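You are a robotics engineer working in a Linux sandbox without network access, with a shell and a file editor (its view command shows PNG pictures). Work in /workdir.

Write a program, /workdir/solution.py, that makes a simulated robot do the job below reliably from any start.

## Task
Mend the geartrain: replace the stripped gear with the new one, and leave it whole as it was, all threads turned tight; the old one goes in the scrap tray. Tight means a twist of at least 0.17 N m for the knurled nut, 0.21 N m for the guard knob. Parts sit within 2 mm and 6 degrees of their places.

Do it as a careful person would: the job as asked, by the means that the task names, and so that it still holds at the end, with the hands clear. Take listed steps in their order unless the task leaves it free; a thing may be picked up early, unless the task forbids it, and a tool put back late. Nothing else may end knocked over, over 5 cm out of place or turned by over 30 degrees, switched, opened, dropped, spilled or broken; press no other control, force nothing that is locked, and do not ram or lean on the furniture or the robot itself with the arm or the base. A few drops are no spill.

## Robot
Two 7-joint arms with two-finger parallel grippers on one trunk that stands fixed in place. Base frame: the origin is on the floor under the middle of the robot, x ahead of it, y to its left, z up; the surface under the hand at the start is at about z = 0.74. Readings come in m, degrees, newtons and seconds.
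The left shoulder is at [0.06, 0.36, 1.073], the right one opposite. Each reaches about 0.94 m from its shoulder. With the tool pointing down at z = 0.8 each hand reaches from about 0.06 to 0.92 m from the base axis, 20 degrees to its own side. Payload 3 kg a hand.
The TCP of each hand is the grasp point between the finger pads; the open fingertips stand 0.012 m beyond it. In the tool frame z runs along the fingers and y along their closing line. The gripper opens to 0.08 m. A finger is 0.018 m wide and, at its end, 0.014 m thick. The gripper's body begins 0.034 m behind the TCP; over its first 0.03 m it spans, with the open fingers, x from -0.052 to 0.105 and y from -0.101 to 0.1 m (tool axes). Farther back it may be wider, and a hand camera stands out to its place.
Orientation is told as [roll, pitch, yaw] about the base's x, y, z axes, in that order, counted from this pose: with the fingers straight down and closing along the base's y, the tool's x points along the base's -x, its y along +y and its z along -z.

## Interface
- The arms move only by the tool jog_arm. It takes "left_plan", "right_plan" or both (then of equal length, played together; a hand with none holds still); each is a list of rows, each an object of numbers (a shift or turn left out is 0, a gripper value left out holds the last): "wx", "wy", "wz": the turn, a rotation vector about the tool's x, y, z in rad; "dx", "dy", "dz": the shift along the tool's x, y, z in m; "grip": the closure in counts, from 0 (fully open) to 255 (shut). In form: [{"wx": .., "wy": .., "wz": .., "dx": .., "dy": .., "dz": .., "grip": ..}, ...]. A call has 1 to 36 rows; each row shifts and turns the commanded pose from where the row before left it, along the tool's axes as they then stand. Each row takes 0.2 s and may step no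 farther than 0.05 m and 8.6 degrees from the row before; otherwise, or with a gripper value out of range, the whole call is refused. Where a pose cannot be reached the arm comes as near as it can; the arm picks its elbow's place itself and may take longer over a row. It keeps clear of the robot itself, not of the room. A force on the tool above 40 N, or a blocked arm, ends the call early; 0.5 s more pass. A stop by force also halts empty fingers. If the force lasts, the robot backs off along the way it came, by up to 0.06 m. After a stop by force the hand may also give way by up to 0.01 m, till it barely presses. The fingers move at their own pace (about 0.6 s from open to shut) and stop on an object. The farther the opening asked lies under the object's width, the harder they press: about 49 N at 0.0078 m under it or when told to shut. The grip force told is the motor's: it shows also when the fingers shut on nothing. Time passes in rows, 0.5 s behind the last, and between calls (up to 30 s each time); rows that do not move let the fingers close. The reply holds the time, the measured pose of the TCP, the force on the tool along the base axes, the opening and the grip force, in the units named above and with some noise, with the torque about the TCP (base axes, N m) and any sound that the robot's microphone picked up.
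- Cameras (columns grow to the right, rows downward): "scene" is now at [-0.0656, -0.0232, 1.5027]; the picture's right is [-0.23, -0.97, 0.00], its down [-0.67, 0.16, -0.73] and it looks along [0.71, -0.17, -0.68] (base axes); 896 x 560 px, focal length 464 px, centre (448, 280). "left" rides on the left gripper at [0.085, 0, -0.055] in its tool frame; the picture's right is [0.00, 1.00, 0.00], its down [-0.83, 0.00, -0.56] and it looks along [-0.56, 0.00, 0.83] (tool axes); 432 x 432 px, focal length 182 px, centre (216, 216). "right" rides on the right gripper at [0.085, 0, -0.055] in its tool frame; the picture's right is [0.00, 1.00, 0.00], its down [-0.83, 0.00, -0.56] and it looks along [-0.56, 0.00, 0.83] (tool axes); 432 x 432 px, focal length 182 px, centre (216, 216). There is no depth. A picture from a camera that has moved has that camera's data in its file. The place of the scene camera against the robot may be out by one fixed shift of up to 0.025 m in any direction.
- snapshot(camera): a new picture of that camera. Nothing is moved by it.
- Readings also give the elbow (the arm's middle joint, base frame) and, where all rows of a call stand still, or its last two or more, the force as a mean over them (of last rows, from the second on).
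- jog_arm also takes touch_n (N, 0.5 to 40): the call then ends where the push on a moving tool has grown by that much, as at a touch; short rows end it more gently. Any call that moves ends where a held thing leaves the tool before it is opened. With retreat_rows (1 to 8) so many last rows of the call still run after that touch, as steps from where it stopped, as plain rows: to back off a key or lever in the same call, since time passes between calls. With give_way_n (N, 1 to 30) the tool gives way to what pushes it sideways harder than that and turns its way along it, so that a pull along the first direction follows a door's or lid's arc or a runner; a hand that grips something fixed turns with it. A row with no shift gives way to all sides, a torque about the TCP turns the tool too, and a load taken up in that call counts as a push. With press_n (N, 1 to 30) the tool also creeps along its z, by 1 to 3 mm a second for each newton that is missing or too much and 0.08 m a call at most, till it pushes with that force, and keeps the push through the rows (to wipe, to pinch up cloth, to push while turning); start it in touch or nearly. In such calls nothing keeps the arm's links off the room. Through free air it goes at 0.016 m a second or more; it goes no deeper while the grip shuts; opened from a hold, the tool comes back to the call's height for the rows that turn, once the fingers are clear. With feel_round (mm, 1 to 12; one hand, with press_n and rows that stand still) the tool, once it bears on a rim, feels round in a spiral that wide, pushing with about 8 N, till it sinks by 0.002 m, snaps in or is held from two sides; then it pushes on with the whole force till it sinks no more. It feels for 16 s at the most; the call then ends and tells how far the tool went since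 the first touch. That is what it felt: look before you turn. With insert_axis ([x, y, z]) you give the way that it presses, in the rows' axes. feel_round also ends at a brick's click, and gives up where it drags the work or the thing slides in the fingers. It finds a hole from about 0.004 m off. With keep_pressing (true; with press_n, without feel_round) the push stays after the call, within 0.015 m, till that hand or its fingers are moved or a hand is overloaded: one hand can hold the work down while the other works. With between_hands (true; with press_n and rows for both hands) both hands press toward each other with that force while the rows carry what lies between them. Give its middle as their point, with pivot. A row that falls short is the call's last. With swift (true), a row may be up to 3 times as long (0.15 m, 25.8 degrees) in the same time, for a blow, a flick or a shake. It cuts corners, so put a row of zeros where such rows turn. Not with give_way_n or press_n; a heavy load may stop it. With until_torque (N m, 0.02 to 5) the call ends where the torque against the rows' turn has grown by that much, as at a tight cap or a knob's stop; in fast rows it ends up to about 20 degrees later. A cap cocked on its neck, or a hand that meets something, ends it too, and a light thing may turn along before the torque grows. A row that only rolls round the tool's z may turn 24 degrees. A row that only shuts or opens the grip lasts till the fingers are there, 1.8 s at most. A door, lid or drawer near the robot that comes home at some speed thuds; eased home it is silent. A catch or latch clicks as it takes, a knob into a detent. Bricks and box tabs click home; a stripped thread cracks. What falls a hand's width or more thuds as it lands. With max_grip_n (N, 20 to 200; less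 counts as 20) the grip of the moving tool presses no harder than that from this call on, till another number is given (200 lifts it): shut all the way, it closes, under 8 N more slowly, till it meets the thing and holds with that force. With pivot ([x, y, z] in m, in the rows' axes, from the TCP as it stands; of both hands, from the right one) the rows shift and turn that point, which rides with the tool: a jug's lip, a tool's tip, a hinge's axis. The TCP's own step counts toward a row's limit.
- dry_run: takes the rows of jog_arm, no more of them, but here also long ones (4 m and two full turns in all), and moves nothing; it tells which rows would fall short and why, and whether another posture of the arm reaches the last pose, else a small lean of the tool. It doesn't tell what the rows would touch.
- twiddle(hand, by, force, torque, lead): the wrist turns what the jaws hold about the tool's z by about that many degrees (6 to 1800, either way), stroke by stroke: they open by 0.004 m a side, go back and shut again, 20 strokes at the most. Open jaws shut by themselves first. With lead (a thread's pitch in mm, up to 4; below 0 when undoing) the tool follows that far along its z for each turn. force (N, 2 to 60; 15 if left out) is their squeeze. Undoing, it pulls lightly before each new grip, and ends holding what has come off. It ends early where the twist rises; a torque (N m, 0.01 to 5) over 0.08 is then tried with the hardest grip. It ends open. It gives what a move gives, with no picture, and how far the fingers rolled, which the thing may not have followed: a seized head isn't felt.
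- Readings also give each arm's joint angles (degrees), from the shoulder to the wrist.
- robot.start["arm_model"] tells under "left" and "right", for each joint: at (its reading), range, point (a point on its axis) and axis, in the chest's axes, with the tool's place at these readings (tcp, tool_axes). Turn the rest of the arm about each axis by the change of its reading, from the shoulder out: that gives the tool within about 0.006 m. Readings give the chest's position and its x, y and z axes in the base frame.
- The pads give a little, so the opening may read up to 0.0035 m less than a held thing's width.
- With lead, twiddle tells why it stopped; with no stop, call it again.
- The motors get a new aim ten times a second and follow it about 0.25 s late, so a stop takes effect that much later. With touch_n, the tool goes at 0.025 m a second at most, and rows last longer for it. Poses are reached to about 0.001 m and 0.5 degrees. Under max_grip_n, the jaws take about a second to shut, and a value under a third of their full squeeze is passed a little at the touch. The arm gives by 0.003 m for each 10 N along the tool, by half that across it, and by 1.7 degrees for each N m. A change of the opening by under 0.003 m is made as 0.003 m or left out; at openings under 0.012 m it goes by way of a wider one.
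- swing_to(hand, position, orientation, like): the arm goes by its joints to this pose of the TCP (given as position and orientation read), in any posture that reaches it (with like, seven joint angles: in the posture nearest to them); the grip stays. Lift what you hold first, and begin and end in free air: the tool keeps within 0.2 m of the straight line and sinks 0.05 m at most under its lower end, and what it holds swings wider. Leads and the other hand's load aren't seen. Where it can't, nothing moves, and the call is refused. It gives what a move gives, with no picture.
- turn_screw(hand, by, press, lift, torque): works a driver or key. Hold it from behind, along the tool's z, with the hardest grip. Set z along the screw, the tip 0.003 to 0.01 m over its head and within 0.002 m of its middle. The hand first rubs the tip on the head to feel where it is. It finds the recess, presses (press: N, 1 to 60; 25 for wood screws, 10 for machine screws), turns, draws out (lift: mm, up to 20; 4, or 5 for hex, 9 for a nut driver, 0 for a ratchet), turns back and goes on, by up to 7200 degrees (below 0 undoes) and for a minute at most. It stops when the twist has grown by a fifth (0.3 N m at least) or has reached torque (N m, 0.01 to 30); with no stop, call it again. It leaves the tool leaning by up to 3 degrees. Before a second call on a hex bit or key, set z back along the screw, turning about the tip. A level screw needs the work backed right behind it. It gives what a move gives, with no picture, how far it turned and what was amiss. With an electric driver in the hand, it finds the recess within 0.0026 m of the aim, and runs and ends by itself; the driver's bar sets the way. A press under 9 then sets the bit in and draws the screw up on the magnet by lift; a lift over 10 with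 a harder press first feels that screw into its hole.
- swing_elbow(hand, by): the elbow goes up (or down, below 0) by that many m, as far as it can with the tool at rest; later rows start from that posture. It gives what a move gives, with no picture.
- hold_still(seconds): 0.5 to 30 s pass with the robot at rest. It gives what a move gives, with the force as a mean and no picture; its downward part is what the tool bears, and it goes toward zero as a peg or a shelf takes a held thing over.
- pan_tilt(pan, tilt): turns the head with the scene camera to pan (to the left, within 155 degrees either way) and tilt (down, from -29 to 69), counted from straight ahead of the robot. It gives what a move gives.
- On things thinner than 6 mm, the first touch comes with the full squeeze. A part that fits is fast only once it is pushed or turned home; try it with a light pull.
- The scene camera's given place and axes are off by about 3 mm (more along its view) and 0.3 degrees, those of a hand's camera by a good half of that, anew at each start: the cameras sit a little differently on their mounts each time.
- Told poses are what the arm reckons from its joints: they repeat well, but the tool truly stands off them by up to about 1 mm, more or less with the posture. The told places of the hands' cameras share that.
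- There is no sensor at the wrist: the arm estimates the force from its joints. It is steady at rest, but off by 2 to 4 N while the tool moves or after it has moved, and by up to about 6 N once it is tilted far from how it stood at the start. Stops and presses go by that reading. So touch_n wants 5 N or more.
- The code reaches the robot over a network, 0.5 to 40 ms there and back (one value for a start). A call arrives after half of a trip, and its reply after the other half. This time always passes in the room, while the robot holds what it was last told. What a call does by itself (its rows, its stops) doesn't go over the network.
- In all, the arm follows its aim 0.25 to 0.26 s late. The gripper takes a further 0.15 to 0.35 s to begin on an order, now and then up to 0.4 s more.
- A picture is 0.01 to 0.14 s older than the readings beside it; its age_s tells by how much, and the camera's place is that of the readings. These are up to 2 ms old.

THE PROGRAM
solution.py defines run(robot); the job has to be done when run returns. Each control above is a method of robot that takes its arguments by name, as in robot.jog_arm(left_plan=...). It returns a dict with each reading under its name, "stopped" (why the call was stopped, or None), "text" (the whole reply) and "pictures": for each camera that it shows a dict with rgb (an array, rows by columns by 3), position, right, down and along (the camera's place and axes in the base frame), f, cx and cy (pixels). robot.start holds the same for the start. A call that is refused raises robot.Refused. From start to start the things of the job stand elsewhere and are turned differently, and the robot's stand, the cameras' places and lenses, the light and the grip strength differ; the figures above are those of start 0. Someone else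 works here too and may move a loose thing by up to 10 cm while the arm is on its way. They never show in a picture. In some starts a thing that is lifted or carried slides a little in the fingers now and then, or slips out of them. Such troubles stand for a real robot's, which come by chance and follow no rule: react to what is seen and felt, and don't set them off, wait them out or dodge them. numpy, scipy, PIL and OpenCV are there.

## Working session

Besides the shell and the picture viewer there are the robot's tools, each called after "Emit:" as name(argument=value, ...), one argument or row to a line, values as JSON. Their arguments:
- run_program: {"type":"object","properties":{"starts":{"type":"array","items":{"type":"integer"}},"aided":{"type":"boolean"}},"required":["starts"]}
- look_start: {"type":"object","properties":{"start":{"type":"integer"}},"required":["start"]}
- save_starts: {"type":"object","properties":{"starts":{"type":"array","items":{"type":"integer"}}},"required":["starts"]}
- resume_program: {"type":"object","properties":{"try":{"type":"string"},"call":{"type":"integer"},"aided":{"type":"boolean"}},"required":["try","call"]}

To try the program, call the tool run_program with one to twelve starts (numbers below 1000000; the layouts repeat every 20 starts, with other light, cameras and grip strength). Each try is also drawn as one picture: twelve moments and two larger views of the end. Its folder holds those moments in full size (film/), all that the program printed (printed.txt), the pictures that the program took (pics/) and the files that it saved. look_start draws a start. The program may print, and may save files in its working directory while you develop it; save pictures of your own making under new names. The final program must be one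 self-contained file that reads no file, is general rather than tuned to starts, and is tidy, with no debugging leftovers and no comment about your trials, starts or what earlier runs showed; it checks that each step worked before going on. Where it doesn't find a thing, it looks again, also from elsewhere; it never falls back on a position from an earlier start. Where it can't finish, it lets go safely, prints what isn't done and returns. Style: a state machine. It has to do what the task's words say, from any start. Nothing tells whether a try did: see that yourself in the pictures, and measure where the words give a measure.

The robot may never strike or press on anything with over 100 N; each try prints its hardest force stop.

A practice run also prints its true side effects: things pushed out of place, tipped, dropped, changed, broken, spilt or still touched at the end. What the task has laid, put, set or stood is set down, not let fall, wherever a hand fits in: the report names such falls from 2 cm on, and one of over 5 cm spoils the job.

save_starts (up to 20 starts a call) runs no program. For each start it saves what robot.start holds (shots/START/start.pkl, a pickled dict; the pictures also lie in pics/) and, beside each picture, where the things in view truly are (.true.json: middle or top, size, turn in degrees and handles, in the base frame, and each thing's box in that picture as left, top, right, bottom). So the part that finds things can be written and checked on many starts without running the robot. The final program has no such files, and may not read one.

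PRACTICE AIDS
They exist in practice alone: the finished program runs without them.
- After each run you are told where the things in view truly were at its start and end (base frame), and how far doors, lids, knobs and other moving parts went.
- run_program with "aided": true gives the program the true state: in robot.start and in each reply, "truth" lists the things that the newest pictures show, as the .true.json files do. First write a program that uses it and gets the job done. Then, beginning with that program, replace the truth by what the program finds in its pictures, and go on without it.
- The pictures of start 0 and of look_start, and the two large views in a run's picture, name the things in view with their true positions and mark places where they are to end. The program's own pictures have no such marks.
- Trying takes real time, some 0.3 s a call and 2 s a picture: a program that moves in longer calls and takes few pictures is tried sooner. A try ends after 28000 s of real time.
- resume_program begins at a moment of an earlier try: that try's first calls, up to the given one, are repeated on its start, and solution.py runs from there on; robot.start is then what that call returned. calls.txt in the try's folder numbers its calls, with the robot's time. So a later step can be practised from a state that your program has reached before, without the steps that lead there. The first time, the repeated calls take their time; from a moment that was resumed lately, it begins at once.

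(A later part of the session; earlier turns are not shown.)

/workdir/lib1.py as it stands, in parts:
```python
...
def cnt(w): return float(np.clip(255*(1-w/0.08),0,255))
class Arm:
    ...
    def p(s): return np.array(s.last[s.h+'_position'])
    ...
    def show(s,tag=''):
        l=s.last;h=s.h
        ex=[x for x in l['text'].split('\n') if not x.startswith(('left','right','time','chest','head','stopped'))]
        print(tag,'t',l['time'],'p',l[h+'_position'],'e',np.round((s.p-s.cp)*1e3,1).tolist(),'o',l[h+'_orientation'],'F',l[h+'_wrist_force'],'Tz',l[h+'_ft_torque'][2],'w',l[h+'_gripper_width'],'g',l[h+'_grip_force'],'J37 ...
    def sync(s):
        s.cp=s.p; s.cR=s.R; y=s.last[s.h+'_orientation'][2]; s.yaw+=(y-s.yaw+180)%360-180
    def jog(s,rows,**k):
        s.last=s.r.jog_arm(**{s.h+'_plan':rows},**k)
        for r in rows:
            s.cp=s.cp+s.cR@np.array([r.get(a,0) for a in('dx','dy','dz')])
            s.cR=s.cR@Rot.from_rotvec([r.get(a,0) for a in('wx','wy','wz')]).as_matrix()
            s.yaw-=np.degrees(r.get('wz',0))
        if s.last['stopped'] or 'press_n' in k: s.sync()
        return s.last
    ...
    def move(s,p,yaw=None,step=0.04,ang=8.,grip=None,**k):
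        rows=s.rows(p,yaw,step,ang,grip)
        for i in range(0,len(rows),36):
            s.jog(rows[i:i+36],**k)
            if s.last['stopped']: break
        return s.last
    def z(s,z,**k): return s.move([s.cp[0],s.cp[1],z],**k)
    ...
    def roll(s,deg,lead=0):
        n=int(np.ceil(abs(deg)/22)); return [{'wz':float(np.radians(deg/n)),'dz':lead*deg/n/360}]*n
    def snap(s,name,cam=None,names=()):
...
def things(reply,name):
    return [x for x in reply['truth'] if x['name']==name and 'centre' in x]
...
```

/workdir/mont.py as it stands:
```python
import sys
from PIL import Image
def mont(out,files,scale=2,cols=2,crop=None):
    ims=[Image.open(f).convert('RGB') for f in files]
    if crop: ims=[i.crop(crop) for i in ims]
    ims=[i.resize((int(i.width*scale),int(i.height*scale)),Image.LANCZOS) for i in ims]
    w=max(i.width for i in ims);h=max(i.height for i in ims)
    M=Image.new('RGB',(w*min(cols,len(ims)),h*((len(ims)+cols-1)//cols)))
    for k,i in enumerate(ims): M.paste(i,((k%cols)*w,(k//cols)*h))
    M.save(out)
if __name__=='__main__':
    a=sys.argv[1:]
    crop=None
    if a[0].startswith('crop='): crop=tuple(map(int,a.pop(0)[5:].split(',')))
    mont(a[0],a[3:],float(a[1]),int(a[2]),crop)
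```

```bash
cd /workdir; head -32 runs/007*/printed.txt | cut -c1-200; tail -2 runs/007*/calls.txt; cd runs/007*;  python3 ../../mont.py crop=106,130,326,350 ../../view/a.png 2 4 w_grip.png w_over.png w_teeth.png w_done.png c_over.png c_done.png n_over.png n_over2.png
```

```text
new t 346.5 p [0.6332, -0.514, 0.7641] e [-0.8, 0.0, -0.9] o [0.3, 0.2, -0.1] F [1.4, 0.5, -0.4] Tz 0.16 w 0.0254 g 49.1 J37 22.8 3.9  
      TRUE w_grip new gear [0.634, -0.514, 0.751] -119.0 0 [0.74, 0.762]
over t 350.6 p [0.6648, -0.2235, 0.8699] e [-0.2, -1.5, -0.1] o [0.3, -0.1, 58.0] F [-1.3, -0.3, -3.3] Tz -0.07 w 0.0254 g 48.8 J37 42.4 -24.4  
      TRUE w_over new gear [0.665, -0.222, 0.818] -61.0 0 [0.807, 0.829]
gear off (0, 0) t 356.6 p [0.6648, -0.2227, 0.8043] e [0.0, 0.0, 0.0] o [0.3, -0.1, 58.0] F [0.8, -1.6, -2.2] Tz 0.11 w 0.0254 g 48.3 J37 36.5 -21.6 STOP 
gear off (1, 0) t 362.9 p [0.6661, -0.2209, 0.8063] e [0.0, 0.0, 0.0] o [-0.1, 0.1, 58.3] F [0.8, 0.9, -2.0] Tz 0.09 w 0.0254 g 48.8 J37 36.0 -21.8 STOP 
gear off (2, 0) t 369.1 p [0.6669, -0.2228, 0.8064] e [0.0, 0.0, 0.0] o [-0.1, 0.1, 58.3] F [0.0, -0.8, -0.1] Tz 0.22 w 0.0254 g 48.7 J37 35.5 -22.3 STOP 
gear off (3, 0) t 375.2 p [0.6677, -0.2218, 0.8065] e [0.0, 0.0, 0.0] o [0.1, -0.3, 58.3] F [1.0, 0.8, -1.3] Tz 0.17 w 0.0254 g 48.8 J37 35.3 -22.7 STOP 
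teeth t 383.3 p [0.6649, -0.2227, 0.784] e [-0.1, -0.7, 1.0] o [-0.1, 0.1, 58.3] F [0.3, -1.0, 3.4] Tz 0.01 w 0.0254 g 49.3 J37 32.9 -21.8  
      TRUE w_teeth new gear [0.665, -0.222, 0.771] -60.0 1 [0.76, 0.783]
      TRUE w_teeth small gear [0.665, -0.176, 0.771] -92.0 0 [0.76, 0.782]
      TRUE w_teeth large gear [0.665, -0.276, 0.771] -92.0 0 [0.76, 0.782]
wiggle t 387.1 p [0.6649, -0.2227, 0.7839] e [0.0, 0.0, 0.0] o [-0.1, 0.1, 58.3] F [1.0, -1.5, 4.9] Tz 0.03 w 0.0254 g 49.5 J37 32.3 -22.0  
      TRUE w_wig new gear [0.665, -0.222, 0.771] -60.0 0 [0.76, 0.782]
      TRUE w_wig small gear [0.665, -0.175, 0.771] -95.0 0 [0.76, 0.782]
      TRUE w_wig large gear [0.665, -0.277, 0.771] -94.0 0 [0.76, 0.782]
      TRUE w_done new gear [0.665, -0.222, 0.771] -60.0 0 [0.76, 0.782]
      TRUE w_done small gear [0.665, -0.175, 0.771] -95.0 0 [0.76, 0.782]
      TRUE w_done large gear [0.665, -0.277, 0.771] -94.0 0 [0.76, 0.782]
collar t 396.8 p [0.566, -0.23, 0.7526] e [1.0, 1.0, -0.4] o [0.0, -0.2, -0.4] F [0.0, -0.7, 4.6] Tz -0.08 w 0.0229 g 49.2 J37 20.1 37.5  
      TRUE c_over thrust collar [0.664, -0.222, 0.808] -90.0 0 [0.804, 0.813]
collar off (0, 0) t 404.7 p [0.6657, -0.2217, 0.7951] e [0.7, 0.3, -1.9] o [0.1, 0.0, 49.5] F [0.7, -0.1, -0.2] Tz 0.14 w 0.0229 g 49.0 J37 31.4 -15.2  
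collar off (1, 0) t 408.6 p [0.6661, -0.2216, 0.811] e [0.0, 0.0, 0.0] o [0.1, 0.0, 49.5] F [0.7, -0.5, -1.4] Tz -0.06 w 0.0229 g 48.9 J37 33.4 -15.3 STOP 
collar off (2, 0) t 412.2 p [0.6664, -0.2217, 0.8117] e [0.0, 0.0, 0.0] o [0.2, 0.0, 50.0] F [0.0, -0.5, -1.5] Tz 0.09 w 0.0229 g 49.2 J37 33.4 -16.0 STOP 
collar off (0, 2) t 415.6 p [0.6659, -0.2208, 0.8113] e [0.0, 0.0, 0.0] o [0.1, 0.0, 50.0] F [0.2, 0.1, -1.3] Tz 0.08 w 0.0229 g 48.9 J37 33.2 -15.9 STOP 
collar off (3, 0) t 419.2 p [0.6676, -0.2214, 0.8126] e [0.0, 0.0, 0.0] o [-0.5, 0.2, 50.0] F [0.6, -0.6, -0.2] Tz -0.08 w 0.0229 g 49.0 J37 32.7 -15.6 STOP 
      TRUE c_over2 thrust collar [0.667, -0.222, 0.811] -90.0 0 [0.807, 0.815]
collar down t 424.6 p [0.6658, -0.2216, 0.7951] e [0.0, 0.0, 0.0] o [0.2, 0.0, 50.0] F [1.8, -0.5, -0.8] Tz 0.14 w 0.0229 g 48.9 J37 31.6 -15.6 stopped in row 15 (right hand): the force on the tool ch
      TRUE c_done thrust collar [0.664, -0.222, 0.786] -90.0 0 [0.782, 0.79]
nut t 433.2 p [0.5655, -0.3005, 0.7525] e [-0.5, -0.5, -0.5] o [0.1, -0.2, 0.3] F [0.6, 0.2, -1.6] Tz -0.06 w 0.022 g 49.4 J37 19.1 28.9  
      TRUE n_over knurled nut [0.664, -0.222, 0.814] -139.0 0 [0.807, 0.82]
nut off (0, 0) t 439.8 p [0.6649, -0.2223, 0.8106] e [0.0, 0.0, 0.0] o [-0.2, -0.1, 50.3] F [1.5, -0.9, -2.0] Tz 0.02 w 0.022 g 48.9 J37 32.4 -16.4 STOP 
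282 457.8 s jog_arm
283 457.8 s snapshot
```

View /workdir/view/a.png

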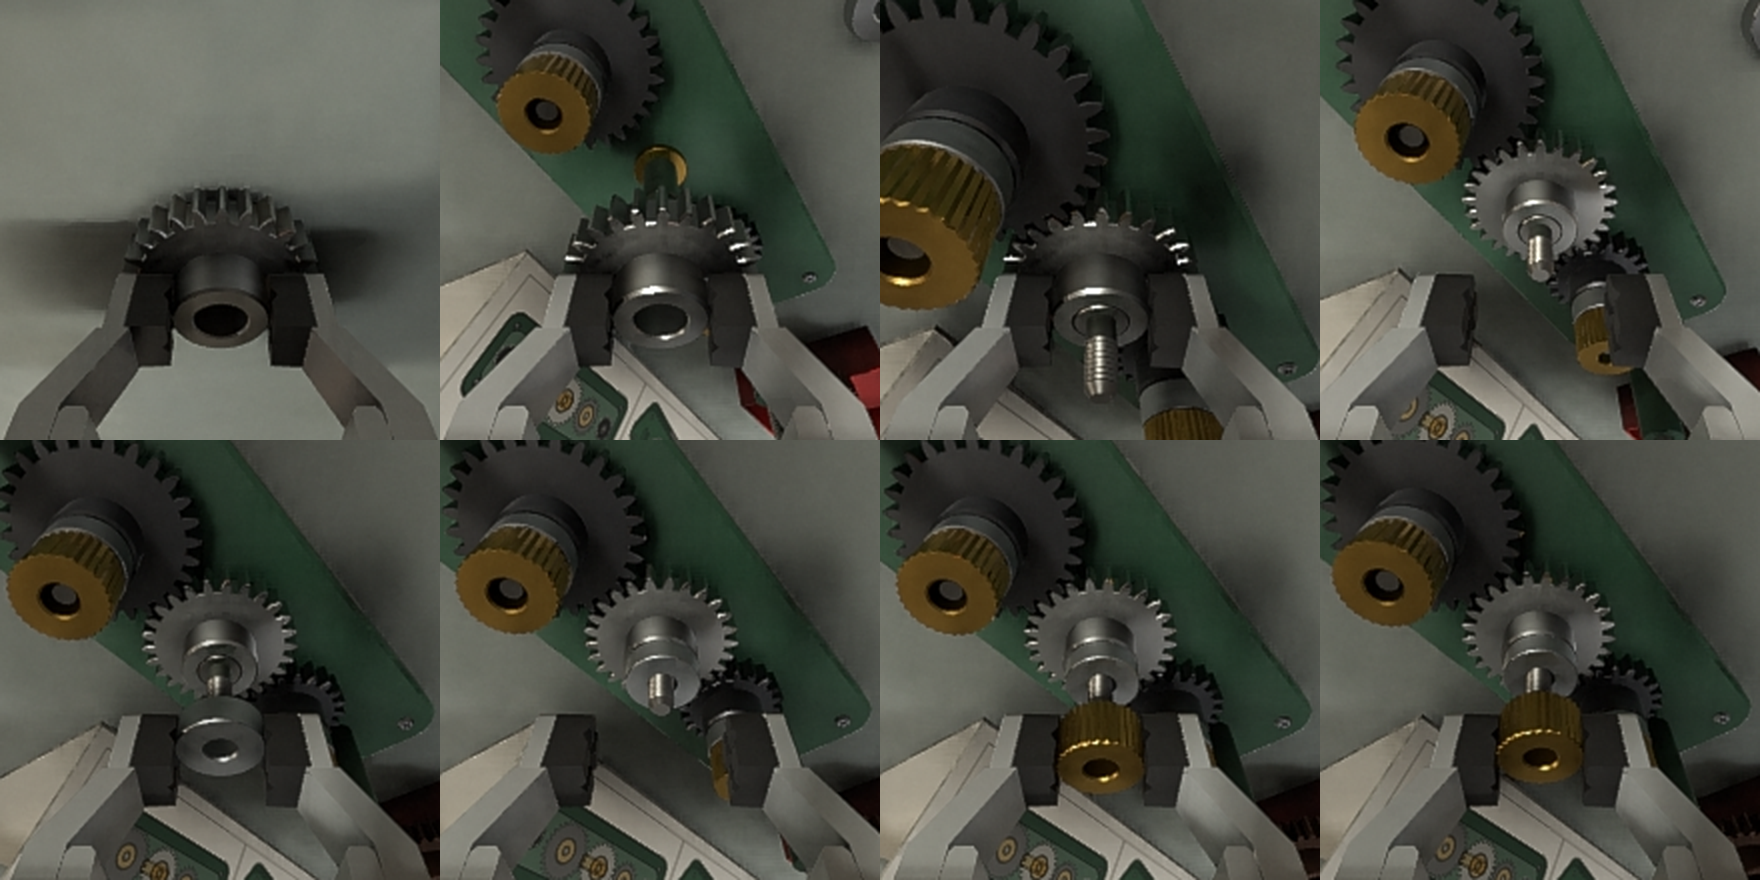

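```bash
cd /workdir && python3 - <<'EOF'
import pickle
ids={i:pickle.load(open(f'shots/{i}/start.pkl','rb'))['right_position'][:2] for i in range(20)}
open('ids.py','w').write('IDS=%r\ndef sid(robot):\n    p=robot.start["right_position"]\n    return min(IDS,key=lambda i:abs(IDS[i][0]-p[0])+abs(IDS[i][1]-p[1]))\n'%ids)
EOF
cat > ex7.py <<'EOF'
import os
def wall():
    open('t.tmp','w').write('x'); return os.stat('t.tmp').st_mtime
def run(robot):
    i=sid(robot); print('wall',wall())
    off={0:(0,0),1:(1.5,0),2:(0,3),3:(-1,1),4:(2.5,2.5),5:(0,0)}[i]
    B=Arm(robot,'left'); B.move([0.42,0.42,1.12])
    A=Arm(robot,'right'); A.last=B.last
    k=np.array(min([t['centre'] for t in things(robot.start,'guard knob')],key=lambda c:c[1]))[:2]
    lo,hi=-60,140
    A.move([*k,0.88],lo,grip=0.046); A.z(0.835,step=0.015)
    for j in range(16):
        A.jog([{'grip':255}]+A.roll(-(hi-lo),0.00125))
        if j>=9:
            z0=A.p[2]; A.jog([{'dz':-0.0015}]*2+[{}])
            if A.p[2]>z0+0.0015: break
            A.jog([{'dz':0.003}])
        A.jog([{'grip':cnt(0.04)}]+A.roll(hi-lo)); A.cp[2]=A.p[2]
    A.z(0.86,step=0.01); A.show('off after %d'%j); N=['guard knob']
    A.move([k[0]+off[0]*1e-3,k[1]+off[1]*1e-3,0.86],hi-37*i%90); A.z(0.853); A.snap('over',names=N)
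    if i in(0,3):
        A.z(0.835,step=0.001,touch_n=6); A.show('touch')
    elif i==5:
        A.jog([{}]*5,press_n=8); A.show('press')
    else:
        A.jog([{}]*2,press_n=10,feel_round=4); A.show('feel')
    A.snap('on',names=N)
    if i==5:
        A.jog([{'dz':-0.001}]*3+[{}]); A.show('pull'); A.snap('on',names=N)
    A.jog(A.roll(A.yaw-lo),press_n=6); A.show('turn'); A.snap('turned',names=N)
    A.jog([{'dz':-0.0015}]*2+[{}]); A.show('pull')
    A.move([*k,A.p[2]]); A.jog([{'grip':cnt(0.04)}]+A.roll(-(hi-lo))); A.cp[2]=A.p[2]; A.show('back'); A.snap('b',names=N)
    for j in range(14):
        if i in (0,1) and j==8: break
        A.jog([{'grip':255}]+A.roll(hi-lo,0.00125),until_torque=0.2 if i<4 else 0.3); A.show('stroke%d'%j)
        if j>7 or A.last['stopped']: A.snap('b',names=N)
        if A.last['stopped'] and j>7: break
        A.jog([{'grip':cnt(0.04)}]+A.roll(A.yaw-hi))
    if i in (0,1):
        A.move(A.cp,70)
        for tq in (0.3,0.5,0.8,1.2):
            A.last=robot.twiddle(hand='right',by=720,force=20,lead=1.25,torque=tq); A.sync(); A.show('twiddle %s'%tq); A.snap('b',names=N)
    else:
        A.jog([{'grip':cnt(0.04)}]+A.roll(A.yaw-60)); A.jog([{'grip':255},{},{}]); A.show('regrip')
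        for j in range(14):
            A.jog([{'wz':np.radians(2)}]*2+[{}]*2); A.show('  +4'); A.snap('b',names=N)
    print('wall',wall())
EOF
cat lib1.py ids.py ex7.py > solution.py
```

```text
(no output)
```

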